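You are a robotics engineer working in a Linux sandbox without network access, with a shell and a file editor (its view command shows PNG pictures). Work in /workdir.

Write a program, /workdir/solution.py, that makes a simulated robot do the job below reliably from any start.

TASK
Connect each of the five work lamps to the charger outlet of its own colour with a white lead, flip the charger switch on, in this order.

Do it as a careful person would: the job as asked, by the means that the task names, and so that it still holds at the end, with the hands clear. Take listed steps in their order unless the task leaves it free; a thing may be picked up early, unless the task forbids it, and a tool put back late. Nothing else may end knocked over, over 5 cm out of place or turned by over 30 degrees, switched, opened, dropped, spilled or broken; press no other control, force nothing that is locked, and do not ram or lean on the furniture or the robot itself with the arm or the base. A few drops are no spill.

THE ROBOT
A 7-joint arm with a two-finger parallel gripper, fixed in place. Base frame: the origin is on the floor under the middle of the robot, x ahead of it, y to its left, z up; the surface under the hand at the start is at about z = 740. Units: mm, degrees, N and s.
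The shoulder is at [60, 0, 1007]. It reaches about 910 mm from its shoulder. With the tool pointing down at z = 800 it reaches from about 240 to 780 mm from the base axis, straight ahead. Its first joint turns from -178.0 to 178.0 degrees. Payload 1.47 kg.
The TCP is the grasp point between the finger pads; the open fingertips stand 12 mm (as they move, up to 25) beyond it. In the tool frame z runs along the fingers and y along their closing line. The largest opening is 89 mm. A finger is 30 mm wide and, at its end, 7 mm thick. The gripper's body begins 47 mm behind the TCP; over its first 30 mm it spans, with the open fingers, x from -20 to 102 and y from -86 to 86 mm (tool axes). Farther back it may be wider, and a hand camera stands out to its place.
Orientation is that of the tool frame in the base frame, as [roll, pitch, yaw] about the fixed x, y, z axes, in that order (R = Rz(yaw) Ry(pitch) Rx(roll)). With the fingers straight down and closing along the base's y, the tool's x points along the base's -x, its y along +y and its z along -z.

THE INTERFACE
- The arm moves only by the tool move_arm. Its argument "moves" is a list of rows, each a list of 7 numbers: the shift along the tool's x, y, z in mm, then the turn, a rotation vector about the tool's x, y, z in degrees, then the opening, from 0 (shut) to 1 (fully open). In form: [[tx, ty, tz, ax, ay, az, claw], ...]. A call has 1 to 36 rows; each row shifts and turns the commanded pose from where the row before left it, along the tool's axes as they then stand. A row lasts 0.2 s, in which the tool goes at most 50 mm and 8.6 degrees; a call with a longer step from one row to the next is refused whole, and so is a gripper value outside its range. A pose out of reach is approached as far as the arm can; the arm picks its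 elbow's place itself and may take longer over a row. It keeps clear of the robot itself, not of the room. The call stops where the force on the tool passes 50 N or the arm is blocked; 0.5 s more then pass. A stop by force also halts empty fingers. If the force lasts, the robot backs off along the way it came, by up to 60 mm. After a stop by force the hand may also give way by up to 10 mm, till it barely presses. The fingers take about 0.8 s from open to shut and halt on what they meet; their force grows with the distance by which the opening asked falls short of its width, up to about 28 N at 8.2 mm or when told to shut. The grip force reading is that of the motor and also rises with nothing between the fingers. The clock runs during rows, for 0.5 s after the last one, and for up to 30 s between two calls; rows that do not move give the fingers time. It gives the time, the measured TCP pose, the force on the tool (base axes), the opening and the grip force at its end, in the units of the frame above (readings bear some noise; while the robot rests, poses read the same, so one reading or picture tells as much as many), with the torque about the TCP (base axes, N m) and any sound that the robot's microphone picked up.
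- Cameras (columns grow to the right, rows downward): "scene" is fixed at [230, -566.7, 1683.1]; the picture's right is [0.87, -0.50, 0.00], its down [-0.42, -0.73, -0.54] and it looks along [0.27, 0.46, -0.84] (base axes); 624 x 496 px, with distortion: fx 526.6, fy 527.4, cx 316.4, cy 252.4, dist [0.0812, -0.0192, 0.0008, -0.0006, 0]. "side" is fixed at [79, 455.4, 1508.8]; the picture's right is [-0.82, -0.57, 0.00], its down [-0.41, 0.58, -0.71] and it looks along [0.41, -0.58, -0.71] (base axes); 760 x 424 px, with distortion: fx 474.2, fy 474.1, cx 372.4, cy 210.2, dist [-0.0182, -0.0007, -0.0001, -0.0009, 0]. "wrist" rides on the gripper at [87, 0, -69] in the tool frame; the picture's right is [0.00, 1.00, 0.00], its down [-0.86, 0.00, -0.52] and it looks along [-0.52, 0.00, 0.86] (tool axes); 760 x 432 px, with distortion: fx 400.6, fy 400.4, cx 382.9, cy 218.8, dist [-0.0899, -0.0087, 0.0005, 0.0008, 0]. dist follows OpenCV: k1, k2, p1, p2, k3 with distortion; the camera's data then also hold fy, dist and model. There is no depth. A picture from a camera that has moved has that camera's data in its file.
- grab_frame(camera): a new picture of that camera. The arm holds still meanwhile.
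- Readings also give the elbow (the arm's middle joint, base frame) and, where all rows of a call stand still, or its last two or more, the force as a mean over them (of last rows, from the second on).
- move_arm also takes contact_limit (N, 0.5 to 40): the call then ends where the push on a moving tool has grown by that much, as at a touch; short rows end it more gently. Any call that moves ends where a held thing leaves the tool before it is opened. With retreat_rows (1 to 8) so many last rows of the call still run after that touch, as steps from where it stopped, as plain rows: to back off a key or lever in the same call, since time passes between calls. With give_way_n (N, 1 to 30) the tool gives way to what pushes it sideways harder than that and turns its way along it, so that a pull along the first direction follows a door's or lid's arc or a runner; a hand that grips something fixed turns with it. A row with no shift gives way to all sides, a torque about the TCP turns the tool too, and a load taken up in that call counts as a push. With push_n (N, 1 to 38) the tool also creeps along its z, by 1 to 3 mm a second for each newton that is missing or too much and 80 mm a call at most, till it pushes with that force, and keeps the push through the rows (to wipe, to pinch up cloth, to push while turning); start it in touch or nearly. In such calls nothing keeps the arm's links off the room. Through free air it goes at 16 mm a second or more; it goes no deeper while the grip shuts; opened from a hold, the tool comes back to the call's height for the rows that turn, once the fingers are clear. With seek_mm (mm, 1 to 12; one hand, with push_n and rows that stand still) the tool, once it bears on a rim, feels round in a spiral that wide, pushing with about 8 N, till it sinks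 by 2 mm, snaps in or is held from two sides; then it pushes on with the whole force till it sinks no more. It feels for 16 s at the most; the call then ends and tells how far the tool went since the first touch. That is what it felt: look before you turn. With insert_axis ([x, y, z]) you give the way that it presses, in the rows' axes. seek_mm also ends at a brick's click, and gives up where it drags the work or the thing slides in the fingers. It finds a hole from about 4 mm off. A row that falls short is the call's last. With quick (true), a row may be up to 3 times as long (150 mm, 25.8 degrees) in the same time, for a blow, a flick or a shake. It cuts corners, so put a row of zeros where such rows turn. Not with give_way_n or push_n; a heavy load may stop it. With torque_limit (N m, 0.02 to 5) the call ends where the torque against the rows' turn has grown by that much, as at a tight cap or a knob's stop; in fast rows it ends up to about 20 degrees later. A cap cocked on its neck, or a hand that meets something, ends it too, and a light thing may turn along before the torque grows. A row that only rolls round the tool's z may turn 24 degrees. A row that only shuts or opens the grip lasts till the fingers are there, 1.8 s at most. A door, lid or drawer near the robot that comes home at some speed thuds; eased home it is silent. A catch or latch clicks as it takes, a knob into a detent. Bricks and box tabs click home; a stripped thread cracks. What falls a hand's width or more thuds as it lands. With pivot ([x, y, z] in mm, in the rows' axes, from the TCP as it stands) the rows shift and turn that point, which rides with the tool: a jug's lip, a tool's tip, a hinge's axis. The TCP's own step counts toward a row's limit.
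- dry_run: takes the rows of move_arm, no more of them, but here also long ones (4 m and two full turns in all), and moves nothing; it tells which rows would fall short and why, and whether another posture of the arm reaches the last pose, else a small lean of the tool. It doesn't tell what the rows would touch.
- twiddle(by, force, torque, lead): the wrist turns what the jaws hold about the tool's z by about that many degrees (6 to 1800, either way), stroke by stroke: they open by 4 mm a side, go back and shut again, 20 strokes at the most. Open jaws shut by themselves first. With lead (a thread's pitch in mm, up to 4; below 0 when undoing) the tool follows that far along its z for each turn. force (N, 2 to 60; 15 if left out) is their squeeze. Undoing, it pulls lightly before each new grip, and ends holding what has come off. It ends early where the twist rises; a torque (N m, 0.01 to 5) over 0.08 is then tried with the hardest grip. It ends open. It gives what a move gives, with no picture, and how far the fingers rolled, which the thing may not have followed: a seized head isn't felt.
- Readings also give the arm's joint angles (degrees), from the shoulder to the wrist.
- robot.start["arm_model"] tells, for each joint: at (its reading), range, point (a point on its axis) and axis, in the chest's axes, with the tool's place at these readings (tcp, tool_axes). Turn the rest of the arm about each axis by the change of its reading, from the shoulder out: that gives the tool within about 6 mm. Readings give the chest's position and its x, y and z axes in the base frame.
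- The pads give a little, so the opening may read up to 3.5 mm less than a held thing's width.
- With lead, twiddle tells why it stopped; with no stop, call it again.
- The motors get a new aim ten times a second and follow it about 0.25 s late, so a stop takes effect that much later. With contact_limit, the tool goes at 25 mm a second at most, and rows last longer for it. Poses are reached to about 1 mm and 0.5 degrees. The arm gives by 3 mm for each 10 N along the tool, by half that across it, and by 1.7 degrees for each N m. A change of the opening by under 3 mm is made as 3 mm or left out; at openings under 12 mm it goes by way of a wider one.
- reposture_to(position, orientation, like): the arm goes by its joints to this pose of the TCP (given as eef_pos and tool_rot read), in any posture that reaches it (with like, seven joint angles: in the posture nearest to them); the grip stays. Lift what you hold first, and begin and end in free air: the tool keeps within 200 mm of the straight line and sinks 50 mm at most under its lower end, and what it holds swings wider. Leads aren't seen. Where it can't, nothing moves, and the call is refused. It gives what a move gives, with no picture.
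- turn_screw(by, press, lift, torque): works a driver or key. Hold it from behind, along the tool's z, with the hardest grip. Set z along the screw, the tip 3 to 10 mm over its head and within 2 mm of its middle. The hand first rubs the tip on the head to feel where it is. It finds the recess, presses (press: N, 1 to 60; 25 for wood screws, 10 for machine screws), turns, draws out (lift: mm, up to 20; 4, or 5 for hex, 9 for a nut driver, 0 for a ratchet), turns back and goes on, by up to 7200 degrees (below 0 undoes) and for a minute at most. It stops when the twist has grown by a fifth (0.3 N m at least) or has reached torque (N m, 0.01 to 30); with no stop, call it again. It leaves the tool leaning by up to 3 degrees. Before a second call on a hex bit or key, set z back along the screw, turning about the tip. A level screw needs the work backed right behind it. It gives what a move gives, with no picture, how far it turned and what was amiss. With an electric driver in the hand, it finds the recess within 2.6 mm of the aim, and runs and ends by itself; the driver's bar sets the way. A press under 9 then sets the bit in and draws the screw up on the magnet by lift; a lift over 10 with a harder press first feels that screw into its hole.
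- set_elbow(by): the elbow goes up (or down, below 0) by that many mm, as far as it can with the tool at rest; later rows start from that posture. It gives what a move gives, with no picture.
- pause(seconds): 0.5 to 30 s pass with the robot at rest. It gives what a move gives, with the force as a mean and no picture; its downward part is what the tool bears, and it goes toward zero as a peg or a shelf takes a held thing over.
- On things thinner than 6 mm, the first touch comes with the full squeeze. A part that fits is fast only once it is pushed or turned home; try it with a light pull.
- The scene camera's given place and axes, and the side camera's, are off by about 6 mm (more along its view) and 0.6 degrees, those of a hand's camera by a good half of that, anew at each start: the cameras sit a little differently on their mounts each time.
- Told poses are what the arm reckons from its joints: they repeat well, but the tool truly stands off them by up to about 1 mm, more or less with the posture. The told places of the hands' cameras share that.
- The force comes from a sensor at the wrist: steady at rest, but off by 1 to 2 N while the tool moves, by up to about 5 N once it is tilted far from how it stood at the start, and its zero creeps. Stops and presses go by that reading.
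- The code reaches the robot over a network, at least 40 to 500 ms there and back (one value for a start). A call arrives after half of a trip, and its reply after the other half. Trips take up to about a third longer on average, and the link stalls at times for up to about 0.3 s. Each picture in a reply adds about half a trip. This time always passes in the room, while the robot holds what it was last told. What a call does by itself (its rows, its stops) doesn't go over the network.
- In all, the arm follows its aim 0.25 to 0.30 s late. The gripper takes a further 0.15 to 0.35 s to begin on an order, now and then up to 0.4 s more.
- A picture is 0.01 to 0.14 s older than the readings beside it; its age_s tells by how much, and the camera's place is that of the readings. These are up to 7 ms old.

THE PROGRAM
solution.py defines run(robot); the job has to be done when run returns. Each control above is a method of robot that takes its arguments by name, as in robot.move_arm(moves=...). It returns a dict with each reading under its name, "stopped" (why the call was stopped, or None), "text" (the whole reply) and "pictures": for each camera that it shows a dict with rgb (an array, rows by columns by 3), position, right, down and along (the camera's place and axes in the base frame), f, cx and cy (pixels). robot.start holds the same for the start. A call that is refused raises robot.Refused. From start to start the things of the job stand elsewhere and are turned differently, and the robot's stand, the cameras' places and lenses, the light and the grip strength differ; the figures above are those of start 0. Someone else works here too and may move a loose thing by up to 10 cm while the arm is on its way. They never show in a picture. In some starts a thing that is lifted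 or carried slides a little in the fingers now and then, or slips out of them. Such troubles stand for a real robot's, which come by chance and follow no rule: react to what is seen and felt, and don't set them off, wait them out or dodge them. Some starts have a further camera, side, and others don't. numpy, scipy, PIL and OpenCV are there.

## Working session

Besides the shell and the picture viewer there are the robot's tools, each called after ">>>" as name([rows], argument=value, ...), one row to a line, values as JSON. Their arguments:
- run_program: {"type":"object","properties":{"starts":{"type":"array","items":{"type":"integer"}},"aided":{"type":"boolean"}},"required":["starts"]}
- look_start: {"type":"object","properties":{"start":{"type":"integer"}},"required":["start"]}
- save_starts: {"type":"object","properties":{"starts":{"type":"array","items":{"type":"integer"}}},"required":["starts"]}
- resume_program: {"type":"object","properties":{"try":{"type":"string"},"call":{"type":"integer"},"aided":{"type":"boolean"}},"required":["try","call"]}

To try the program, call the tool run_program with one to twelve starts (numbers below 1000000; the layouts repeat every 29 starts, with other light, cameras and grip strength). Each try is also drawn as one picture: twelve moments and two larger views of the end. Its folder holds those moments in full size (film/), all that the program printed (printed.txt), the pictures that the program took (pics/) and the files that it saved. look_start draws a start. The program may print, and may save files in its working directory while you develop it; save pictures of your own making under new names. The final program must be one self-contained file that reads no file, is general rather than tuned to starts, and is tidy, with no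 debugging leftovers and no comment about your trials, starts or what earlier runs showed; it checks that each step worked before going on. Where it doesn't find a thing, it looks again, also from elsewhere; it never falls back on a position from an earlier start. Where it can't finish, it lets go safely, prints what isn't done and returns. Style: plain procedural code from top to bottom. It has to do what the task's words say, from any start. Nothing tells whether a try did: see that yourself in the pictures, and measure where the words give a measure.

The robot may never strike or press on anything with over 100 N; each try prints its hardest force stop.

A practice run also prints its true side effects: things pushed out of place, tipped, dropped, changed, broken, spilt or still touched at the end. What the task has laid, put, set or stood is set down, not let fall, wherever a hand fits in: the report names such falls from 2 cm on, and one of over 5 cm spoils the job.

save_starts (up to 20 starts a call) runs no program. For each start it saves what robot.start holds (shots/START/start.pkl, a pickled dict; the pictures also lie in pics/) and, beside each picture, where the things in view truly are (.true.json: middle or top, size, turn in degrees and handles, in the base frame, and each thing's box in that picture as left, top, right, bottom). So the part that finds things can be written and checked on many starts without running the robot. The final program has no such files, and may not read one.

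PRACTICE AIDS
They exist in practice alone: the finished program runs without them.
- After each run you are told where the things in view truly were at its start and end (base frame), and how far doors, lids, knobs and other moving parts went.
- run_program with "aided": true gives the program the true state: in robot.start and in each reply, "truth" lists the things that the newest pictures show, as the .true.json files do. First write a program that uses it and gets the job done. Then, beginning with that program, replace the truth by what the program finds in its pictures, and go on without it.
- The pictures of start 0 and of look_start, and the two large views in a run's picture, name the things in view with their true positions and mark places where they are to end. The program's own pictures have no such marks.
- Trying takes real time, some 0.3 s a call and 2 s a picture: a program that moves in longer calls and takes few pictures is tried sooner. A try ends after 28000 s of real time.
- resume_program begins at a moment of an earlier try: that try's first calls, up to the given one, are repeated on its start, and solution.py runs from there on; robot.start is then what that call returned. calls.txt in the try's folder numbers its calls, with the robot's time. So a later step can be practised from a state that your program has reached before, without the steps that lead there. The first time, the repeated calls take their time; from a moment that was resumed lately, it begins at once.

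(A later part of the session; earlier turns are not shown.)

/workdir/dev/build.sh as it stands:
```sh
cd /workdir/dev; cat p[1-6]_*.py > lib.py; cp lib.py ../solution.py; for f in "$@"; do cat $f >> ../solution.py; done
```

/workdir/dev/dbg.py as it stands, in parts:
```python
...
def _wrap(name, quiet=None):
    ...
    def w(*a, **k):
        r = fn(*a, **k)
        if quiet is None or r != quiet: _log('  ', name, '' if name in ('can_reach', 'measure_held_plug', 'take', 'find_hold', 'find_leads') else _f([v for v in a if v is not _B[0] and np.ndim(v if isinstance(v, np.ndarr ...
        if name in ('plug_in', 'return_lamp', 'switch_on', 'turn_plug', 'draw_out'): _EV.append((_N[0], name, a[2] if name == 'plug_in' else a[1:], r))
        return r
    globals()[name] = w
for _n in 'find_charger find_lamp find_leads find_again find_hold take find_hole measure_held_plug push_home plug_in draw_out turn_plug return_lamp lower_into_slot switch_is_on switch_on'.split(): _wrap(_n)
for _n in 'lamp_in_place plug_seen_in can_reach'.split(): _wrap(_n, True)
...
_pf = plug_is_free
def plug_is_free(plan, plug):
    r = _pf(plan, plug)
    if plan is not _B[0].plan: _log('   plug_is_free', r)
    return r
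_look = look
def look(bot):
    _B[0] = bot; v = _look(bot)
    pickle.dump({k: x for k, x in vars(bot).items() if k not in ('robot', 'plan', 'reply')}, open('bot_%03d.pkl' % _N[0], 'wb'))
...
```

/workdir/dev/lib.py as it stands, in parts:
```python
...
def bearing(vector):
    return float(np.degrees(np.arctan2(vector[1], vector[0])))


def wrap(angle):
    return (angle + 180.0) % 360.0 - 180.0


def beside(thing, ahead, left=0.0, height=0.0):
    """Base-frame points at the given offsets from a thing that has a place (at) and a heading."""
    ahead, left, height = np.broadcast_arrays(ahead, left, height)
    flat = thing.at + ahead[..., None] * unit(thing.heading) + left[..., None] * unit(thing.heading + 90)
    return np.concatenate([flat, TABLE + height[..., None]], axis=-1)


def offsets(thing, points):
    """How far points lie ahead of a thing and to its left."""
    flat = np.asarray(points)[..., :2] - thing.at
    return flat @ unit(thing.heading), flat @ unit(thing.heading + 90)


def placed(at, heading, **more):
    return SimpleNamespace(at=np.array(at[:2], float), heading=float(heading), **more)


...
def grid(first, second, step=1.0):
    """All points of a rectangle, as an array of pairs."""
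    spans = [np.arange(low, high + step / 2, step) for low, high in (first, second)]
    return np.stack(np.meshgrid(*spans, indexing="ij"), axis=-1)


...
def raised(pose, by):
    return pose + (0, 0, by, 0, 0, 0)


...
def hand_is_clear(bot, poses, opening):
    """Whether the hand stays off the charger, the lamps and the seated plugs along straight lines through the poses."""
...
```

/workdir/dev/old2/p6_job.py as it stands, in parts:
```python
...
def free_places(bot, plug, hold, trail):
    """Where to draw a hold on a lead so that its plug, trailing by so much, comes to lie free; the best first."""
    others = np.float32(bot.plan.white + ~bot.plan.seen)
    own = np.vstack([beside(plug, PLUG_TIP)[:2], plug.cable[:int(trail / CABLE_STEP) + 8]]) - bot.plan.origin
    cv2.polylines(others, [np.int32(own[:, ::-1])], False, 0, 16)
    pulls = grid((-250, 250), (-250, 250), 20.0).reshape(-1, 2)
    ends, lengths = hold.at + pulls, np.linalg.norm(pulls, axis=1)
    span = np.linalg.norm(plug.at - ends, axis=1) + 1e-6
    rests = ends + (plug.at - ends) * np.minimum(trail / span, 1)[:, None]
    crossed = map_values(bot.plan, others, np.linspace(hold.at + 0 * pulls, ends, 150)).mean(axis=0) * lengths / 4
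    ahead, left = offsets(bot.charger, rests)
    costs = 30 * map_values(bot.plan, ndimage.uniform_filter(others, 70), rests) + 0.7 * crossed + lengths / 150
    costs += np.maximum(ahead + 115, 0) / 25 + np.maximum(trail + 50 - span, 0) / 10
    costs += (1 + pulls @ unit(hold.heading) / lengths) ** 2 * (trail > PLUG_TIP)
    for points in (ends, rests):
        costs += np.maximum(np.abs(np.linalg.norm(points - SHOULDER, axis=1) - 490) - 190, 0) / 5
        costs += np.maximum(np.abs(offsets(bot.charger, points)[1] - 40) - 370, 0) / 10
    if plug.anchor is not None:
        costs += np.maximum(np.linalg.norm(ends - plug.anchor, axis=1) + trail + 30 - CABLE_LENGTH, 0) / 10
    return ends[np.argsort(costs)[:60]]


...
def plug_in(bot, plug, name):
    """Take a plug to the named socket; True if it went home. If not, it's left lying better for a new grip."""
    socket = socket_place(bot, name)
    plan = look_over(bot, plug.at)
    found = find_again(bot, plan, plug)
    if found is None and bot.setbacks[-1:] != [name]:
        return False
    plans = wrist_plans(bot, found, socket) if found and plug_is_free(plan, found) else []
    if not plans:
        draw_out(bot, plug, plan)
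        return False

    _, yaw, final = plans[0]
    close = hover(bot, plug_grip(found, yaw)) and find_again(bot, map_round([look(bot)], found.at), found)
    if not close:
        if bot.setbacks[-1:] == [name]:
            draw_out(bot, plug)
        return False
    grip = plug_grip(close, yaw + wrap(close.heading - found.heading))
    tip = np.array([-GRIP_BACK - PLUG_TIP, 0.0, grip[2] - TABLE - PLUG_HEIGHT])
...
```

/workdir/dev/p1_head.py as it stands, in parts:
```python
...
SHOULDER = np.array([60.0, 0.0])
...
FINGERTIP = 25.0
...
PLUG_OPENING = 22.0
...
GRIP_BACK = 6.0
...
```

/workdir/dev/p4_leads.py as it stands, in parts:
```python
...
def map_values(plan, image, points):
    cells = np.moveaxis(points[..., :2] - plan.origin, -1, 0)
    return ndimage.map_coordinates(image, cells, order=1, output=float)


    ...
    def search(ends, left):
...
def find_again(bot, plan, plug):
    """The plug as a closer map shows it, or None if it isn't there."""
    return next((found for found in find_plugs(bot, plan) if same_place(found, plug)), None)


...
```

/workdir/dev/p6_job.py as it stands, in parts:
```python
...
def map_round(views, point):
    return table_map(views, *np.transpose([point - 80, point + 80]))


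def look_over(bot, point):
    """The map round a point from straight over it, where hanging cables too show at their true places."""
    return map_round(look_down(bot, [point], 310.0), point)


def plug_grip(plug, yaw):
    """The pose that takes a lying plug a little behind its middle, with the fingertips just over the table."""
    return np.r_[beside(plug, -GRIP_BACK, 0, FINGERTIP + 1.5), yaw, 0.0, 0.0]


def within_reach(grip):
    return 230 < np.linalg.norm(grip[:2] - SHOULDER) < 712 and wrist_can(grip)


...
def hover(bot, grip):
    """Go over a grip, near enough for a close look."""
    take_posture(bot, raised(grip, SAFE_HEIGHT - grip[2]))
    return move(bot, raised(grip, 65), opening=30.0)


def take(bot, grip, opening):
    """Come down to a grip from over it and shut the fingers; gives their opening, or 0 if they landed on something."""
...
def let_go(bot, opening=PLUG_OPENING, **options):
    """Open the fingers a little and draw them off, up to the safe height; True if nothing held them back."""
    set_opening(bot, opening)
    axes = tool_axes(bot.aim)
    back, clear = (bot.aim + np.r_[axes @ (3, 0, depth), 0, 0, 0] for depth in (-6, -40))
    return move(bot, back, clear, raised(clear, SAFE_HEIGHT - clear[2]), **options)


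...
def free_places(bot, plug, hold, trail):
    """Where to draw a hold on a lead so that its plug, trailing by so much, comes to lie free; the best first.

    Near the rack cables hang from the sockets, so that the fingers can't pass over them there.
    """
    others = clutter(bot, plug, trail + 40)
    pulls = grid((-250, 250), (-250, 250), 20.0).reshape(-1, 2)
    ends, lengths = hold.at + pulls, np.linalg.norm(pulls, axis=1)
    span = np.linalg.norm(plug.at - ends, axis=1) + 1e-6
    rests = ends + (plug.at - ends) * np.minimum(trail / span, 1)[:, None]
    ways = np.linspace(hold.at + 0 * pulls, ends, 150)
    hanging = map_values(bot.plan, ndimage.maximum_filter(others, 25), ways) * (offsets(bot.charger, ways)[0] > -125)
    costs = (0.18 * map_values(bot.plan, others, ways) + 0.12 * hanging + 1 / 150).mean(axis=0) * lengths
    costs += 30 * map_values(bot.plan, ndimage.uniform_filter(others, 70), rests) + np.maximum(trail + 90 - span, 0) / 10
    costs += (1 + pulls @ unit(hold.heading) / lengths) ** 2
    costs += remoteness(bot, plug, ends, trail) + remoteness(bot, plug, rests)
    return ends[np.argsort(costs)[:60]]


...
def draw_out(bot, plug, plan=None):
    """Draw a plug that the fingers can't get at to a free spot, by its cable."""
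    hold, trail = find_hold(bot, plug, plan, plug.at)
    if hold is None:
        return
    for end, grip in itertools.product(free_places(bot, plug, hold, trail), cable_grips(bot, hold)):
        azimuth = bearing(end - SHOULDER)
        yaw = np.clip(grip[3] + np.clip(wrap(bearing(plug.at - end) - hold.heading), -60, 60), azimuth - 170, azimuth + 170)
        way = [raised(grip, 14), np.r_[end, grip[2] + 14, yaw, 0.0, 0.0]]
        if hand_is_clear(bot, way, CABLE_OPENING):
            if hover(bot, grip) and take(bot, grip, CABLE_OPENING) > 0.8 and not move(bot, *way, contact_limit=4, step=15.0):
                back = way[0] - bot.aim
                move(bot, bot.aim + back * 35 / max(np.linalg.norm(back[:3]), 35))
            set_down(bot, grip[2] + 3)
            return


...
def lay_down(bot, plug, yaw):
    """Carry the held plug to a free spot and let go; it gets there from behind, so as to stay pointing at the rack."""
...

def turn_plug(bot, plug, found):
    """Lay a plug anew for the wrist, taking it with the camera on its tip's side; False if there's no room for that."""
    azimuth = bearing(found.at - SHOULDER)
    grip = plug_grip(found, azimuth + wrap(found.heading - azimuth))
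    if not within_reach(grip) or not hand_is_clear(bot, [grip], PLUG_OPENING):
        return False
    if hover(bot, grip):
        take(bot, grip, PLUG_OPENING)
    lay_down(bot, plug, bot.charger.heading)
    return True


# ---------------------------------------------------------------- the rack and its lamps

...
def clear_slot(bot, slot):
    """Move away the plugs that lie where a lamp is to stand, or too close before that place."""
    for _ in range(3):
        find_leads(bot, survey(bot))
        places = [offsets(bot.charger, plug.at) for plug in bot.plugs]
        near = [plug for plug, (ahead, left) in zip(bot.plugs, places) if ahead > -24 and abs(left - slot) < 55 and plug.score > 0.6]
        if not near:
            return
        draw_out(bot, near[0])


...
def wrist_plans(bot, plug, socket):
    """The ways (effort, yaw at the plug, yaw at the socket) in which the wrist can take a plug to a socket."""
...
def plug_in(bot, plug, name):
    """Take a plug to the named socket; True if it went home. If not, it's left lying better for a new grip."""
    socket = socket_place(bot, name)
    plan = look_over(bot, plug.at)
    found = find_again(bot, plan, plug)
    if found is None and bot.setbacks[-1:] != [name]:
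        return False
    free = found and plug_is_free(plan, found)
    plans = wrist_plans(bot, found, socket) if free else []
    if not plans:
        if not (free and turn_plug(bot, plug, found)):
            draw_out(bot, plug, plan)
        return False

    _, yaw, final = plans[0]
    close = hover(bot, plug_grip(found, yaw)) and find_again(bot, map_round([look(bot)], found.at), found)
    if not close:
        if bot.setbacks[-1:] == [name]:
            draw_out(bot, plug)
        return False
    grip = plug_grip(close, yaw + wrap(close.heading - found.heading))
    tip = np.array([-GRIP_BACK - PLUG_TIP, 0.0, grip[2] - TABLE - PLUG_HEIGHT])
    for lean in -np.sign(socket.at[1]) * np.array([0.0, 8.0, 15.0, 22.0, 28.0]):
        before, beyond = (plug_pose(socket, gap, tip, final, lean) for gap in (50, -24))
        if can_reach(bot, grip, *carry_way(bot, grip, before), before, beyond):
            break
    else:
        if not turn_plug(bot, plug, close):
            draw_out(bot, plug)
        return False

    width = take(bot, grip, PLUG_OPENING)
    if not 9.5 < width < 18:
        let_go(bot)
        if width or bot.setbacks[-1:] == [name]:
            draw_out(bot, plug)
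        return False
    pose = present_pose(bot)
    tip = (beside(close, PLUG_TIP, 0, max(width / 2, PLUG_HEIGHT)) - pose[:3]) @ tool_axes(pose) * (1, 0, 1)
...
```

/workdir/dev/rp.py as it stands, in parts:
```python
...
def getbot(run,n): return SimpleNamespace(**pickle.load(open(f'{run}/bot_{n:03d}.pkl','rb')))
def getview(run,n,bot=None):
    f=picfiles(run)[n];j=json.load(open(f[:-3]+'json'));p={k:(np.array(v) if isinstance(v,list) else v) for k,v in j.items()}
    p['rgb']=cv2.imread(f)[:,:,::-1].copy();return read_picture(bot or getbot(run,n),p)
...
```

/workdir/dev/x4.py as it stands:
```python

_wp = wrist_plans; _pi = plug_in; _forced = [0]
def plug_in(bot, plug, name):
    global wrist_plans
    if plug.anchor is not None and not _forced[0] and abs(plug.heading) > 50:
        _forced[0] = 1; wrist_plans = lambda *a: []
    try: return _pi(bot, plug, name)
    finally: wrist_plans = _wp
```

View /workdir/view/s.jpg

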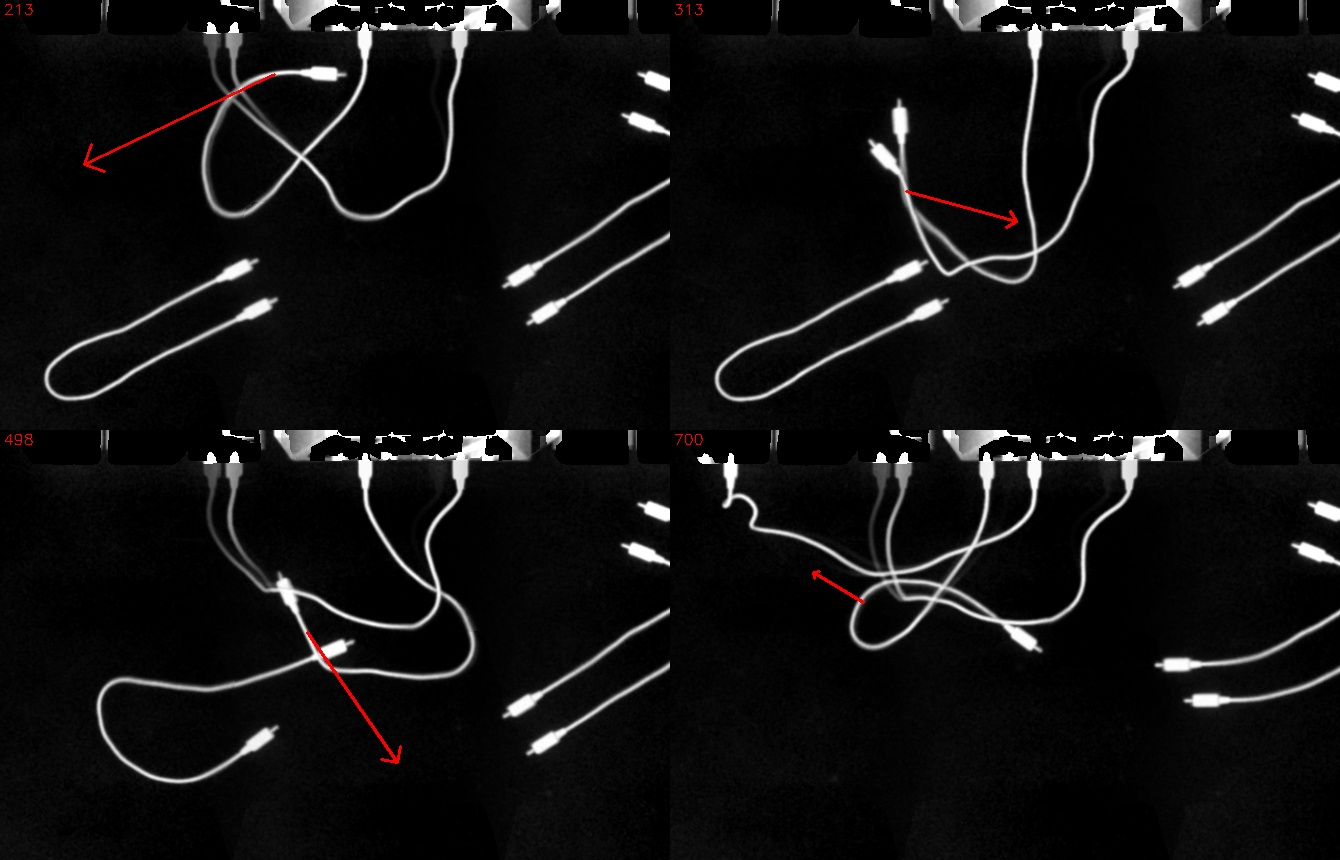

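```bash
cd /workdir/dev; python - <<'E'
def sub(f, a, b):
    s = open(f).read(); assert s.count(a) == 1, (f, a, s.count(a)); open(f, 'w').write(s.replace(a, b))
sub('p4_leads.py', '''def plug_is_free(plan, plug):
    """Whether no cable or other plug lies where the fingers would come down and shut on a plug."""
    ahead, left = grid((-26, 18), (-21, 21)).reshape(-1, 2).T
    inner = np.interp(ahead, (-23, -16, 15, 18), (6.5, 10.5, 10.5, 7.0))
    zone = (np.abs(left) > inner) & (np.abs(left) < np.where(ahead > 11, 13, 22))
    return (map_values(plan, plan.white, beside(plug, ahead[zone], left[zone])) > 0.45).sum() < 4
''', '''def room_beside(plan, plug, stretch, width=21):
    """Whether no cable or other plug lies within a width of a stretch of a plug."""
    ahead, left = grid(stretch, (-width, width)).reshape(-1, 2).T
    zone = np.abs(left) > np.interp(ahead, (-23, -16, 15, 18), (6.5, 10.5, 10.5, 7.0))
    return (map_values(plan, plan.white, beside(plug, ahead[zone], left[zone])) > 0.45).sum() < 4


def plug_is_free(plan, plug):
    """Whether the fingers can come down and shut on a plug, and nothing lies across its tip."""
    return room_beside(plan, plug, (-26, 11)) and room_beside(plan, plug, (12, 18), 12)
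''')
sub('p6_job.py', '''def plug_grip(plug, yaw):
    """The pose that takes a lying plug a little behind its middle, with the fingertips just over the table."""
    return np.r_[beside(plug, -GRIP_BACK, 0, FINGERTIP + 1.5), yaw, 0.0, 0.0]
''', '''def plug_grip(plug, yaw, ahead=-GRIP_BACK):
    """The pose that takes a lying plug, with the fingertips just over the table."""
    return np.r_[beside(plug, ahead, 0, FINGERTIP + 1.5), yaw, 0.0, 0.0]
''')
sub('p6_job.py', '''comes to lie free; the best first.

    Near the rack cables hang from the sockets, so that the fingers can't pass over them there.
    """''', '''comes to lie free; the best first."""''')
sub('p6_job.py', '''    ways = np.linspace(hold.at + 0 * pulls, ends, 150)
    hanging = map_values(bot.plan, ndimage.maximum_filter(others, 25), ways) * (offsets(bot.charger, ways)[0] > -125)
    costs = (0.18 * map_values(bot.plan, others, ways) + 0.12 * hanging + 1 / 150).mean(axis=0) * lengths
''', '''    costs = (0.25 * map_values(bot.plan, others, np.linspace(hold.at + 0 * pulls, ends, 150)).mean(axis=0) + 1 / 150) * lengths
''')
sub('p6_job.py', '''    """Draw a plug that the fingers can't get at to a free spot, by its cable."""
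''', '''    """Draw a plug that the fingers can't get at to a free spot, by its cable.

    The hand stays low, so that the plug slides out from under other cables, but not near the rack, where those hang.
    """
''')
sub('p6_job.py', '''        way = [raised(grip, 14), np.r_[end, grip[2] + 14, yaw, 0.0, 0.0]]
''', '''        lift = 14 if offsets(bot.charger, [hold.at, end])[0].max() < -135 else 44
        way = [raised(grip, lift), np.r_[end, grip[2] + lift, yaw, 0.0, 0.0]]
''')
s = open('p6_job.py').read()
a = s.index('def turn_plug('); b = s.index('# ---------------------------------------------------------------- the rack and its lamps')
s = s[:a] + '''def lay_better(bot, plug, plan=None):
    """Move a plug that can't go to its socket from where it lies: by a free part of itself if it has one, else by its cable.

    The camera stands out on the side of its tip, which lets the wrist turn it towards the rack from any heading.
    """
    plan = plan or look_over(bot, plug.at)
    found = find_again(bot, plan, plug)
    for ahead in (0, 10, -10, 20, -20) if found else ():
        azimuth = bearing(found.at - SHOULDER)
        grip = plug_grip(found, azimuth + wrap(found.heading - azimuth), ahead)
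        if room_beside(plan, found, (ahead - 18, ahead + 18)) and within_reach(grip) and hand_is_clear(bot, [grip], PLUG_OPENING):
            if hover(bot, grip) and 9.5 < take(bot, grip, PLUG_OPENING) < 18:
                lay_down(bot, plug, bot.charger.heading)
                return
            let_go(bot)
            plan = None
            break
    draw_out(bot, plug, plan)


''' + s[b:]
open('p6_job.py', 'w').write(s)
sub('p6_job.py', '''    free = found and plug_is_free(plan, found)
    plans = wrist_plans(bot, found, socket) if free else []
    if not plans:
        if not (free and turn_plug(bot, plug, found)):
            draw_out(bot, plug, plan)
        return False
''', '''    plans = wrist_plans(bot, found, socket) if found and plug_is_free(plan, found) else []
    if not plans:
        lay_better(bot, plug, plan)
        return False
''')
sub('p6_job.py', '''        if not turn_plug(bot, plug, close):
            draw_out(bot, plug)
        return False
''', '''        lay_better(bot, plug)
        return False
''')
sub('p6_job.py', '''        if bot.setbacks[-1:] == [name]:
            draw_out(bot, plug)
        return False
    grip''', '''        if bot.setbacks[-1:] == [name]:
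            lay_better(bot, plug)
        return False
    grip''')
sub('p6_job.py', '''        draw_out(bot, near[0])
''', '''        lay_better(bot, near[0])
''')
sub('dbg.py', "'turn_plug', 'draw_out'", "'lay_down', 'draw_out'")
sub('dbg.py', "draw_out turn_plug", "draw_out lay_down")
E
bash build.sh dbg.py x4.py; cat > t.py <<'E'
from rp import *
# which covered plugs of run 014 could be taken by a free part?
for run in sorted(glob.glob('/workdir/runs/014_start*')):
    L=open(run+'/log.txt').read().split('\n')
    for i,l in enumerate(L):
        if 'plug_is_free False' in l:
            n=int(l.split()[0]); x,y,h=map(float,re.search(r'-> <(\S+) (\S+) h(\S+)',L[i-1]).groups())
            b=getbot(run,n); f=placed((x,y),h); plan=map_round([getview(run,n,b)],f.at)
            print(run[-7:],n,[a for a in (0,10,-10,20,-20) if room_beside(plan,f,(a-18,a+18)) and hand_is_clear(b,[plug_grip(f,h,a)],22)],end='; ')
E
python t.py; sed -n '/^def push_home/,/^def connect_lamps/p' p6_job.py
```

```text
_start1 55 []; _start1 110 []; _start1 166 []; _start1 306 [-20]; start11 140 []; start11 560 [10, 20]; start11 586 [20]; start11 610 [10, 20]; start11 634 [10, 20]; start11 658 [0, 10, 20]; start11 684 [10, 20]; start11 818 []; start11 846 []; start11 894 []; start11 910 []; start11 924 []; start11 938 []; start11 952 []; start15 263 []; start21 239 [0]; start21 315 [20]; start21 339 [10, 20]; start21 369 [10, 20]; start21 395 [20]; start21 421 [20]; start21 447 []; start21 500 []; start21 702 [20]; start21 730 []; start21 756 [10, 20]; start21 782 [20]; start26 289 []; start26 344 []; def push_home(bot, name, tip, yaw, lean):
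    """From before a socket, aim at its hole and push the held plug in; True if it snapped home."""
    socket = socket_place(bot, name)
    for gap, side in ((17, 0), (28, 0), (20, 5), (20, -5)):
        guess = placed(beside(socket, 0, side), socket.heading)
        if not move(bot, plug_pose(guess, gap, tip, yaw, lean), contact_limit=7) or not holds_plug(bot):
            return False
        view = look(bot)
        tint = chroma(view, bot.charger, name[0])
        hole = find_hole(view, tint, guess)
        if hole:
            break
    tries = bot.setbacks.count(name)
    if not hole and not tries:
        return False
    hole = hole or socket
    tip, pitch = (tip, 0.0) if tries % 3 == 2 else measure_held_plug(view, tint, present_pose(bot), tip)
    tilt = -min(pitch, 30)
    backed = placed(beside(hole, -offsets(bot.charger, hole.at)[0]), hole.heading)
    move(bot, plug_pose(hole, 8, tip, yaw, lean, tilt), plug_pose(hole, 2, tip, yaw, lean, tilt), step=10.0)
    move(bot, plug_pose(backed, -22, tip, yaw, lean, tilt), contact_limit=22, step=4.0)
    if "snap" not in bot.reply["text"] and holds_plug(bot):
        bot.reply = bot.robot.move_arm(moves=[[0] * 7] * 5, push_n=30, seek_mm=5, insert_axis=plug_axis(pitch).tolist())
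        bot.aim = present_pose(bot)
    if "snap" in bot.reply["text"]:
        return True
    move(bot, bot.aim - np.r_[30 * unit(hole.heading), 0, 0, 0, 0], step=10.0)
    return False


def plug_in(bot, plug, name):
    """Take a plug to the named socket; True if it went home. If not, it's left lying better for a new grip."""
    socket = socket_place(bot, name)
    plan = look_over(bot, plug.at)
    found = find_again(bot, plan, plug)
    if found is None and bot.setbacks[-1:] != [name]:
        return False
    plans = wrist_plans(bot, found, socket) if found and plug_is_free(plan, found) else []
    if not plans:
        lay_better(bot, plug, plan)
        return False

    _, yaw, final = plans[0]
    close = hover(bot, plug_grip(found, yaw)) and find_again(bot, map_round([look(bot)], found.at), found)
    if not close:
        if bot.setbacks[-1:] == [name]:
            lay_better(bot, plug)
        return False
    grip = plug_grip(close, yaw + wrap(close.heading - found.heading))
    tip = np.array([-GRIP_BACK - PLUG_TIP, 0.0, grip[2] - TABLE - PLUG_HEIGHT])
    for lean in -np.sign(socket.at[1]) * np.array([0.0, 8.0, 15.0, 22.0, 28.0]):
        before, beyond = (plug_pose(socket, gap, tip, final, lean) for gap in (50, -24))
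        if can_reach(bot, grip, *carry_way(bot, grip, before), before, beyond):
            break
    else:
        lay_better(bot, plug)
        return False

    width = take(bot, grip, PLUG_OPENING)
    if not 9.5 < width < 18:
        let_go(bot)
        if width or bot.setbacks[-1:] == [name]:
            draw_out(bot, plug)
        return False
    pose = present_pose(bot)
    tip = (beside(close, PLUG_TIP, 0, max(width / 2, PLUG_HEIGHT)) - pose[:3]) @ tool_axes(pose) * (1, 0, 1)
    before, near = (plug_pose(socket, gap, tip, final, lean) for gap in (50, 35))
    if move(bot, *carry_way(bot, grip, before), near, contact_limit=7, step=25.0) and push_home(bot, name, tip, final, lean):
        let_go(bot)
        return True
    lay_down(bot, plug, final)
    return False


def connect_lamps(bot):
```

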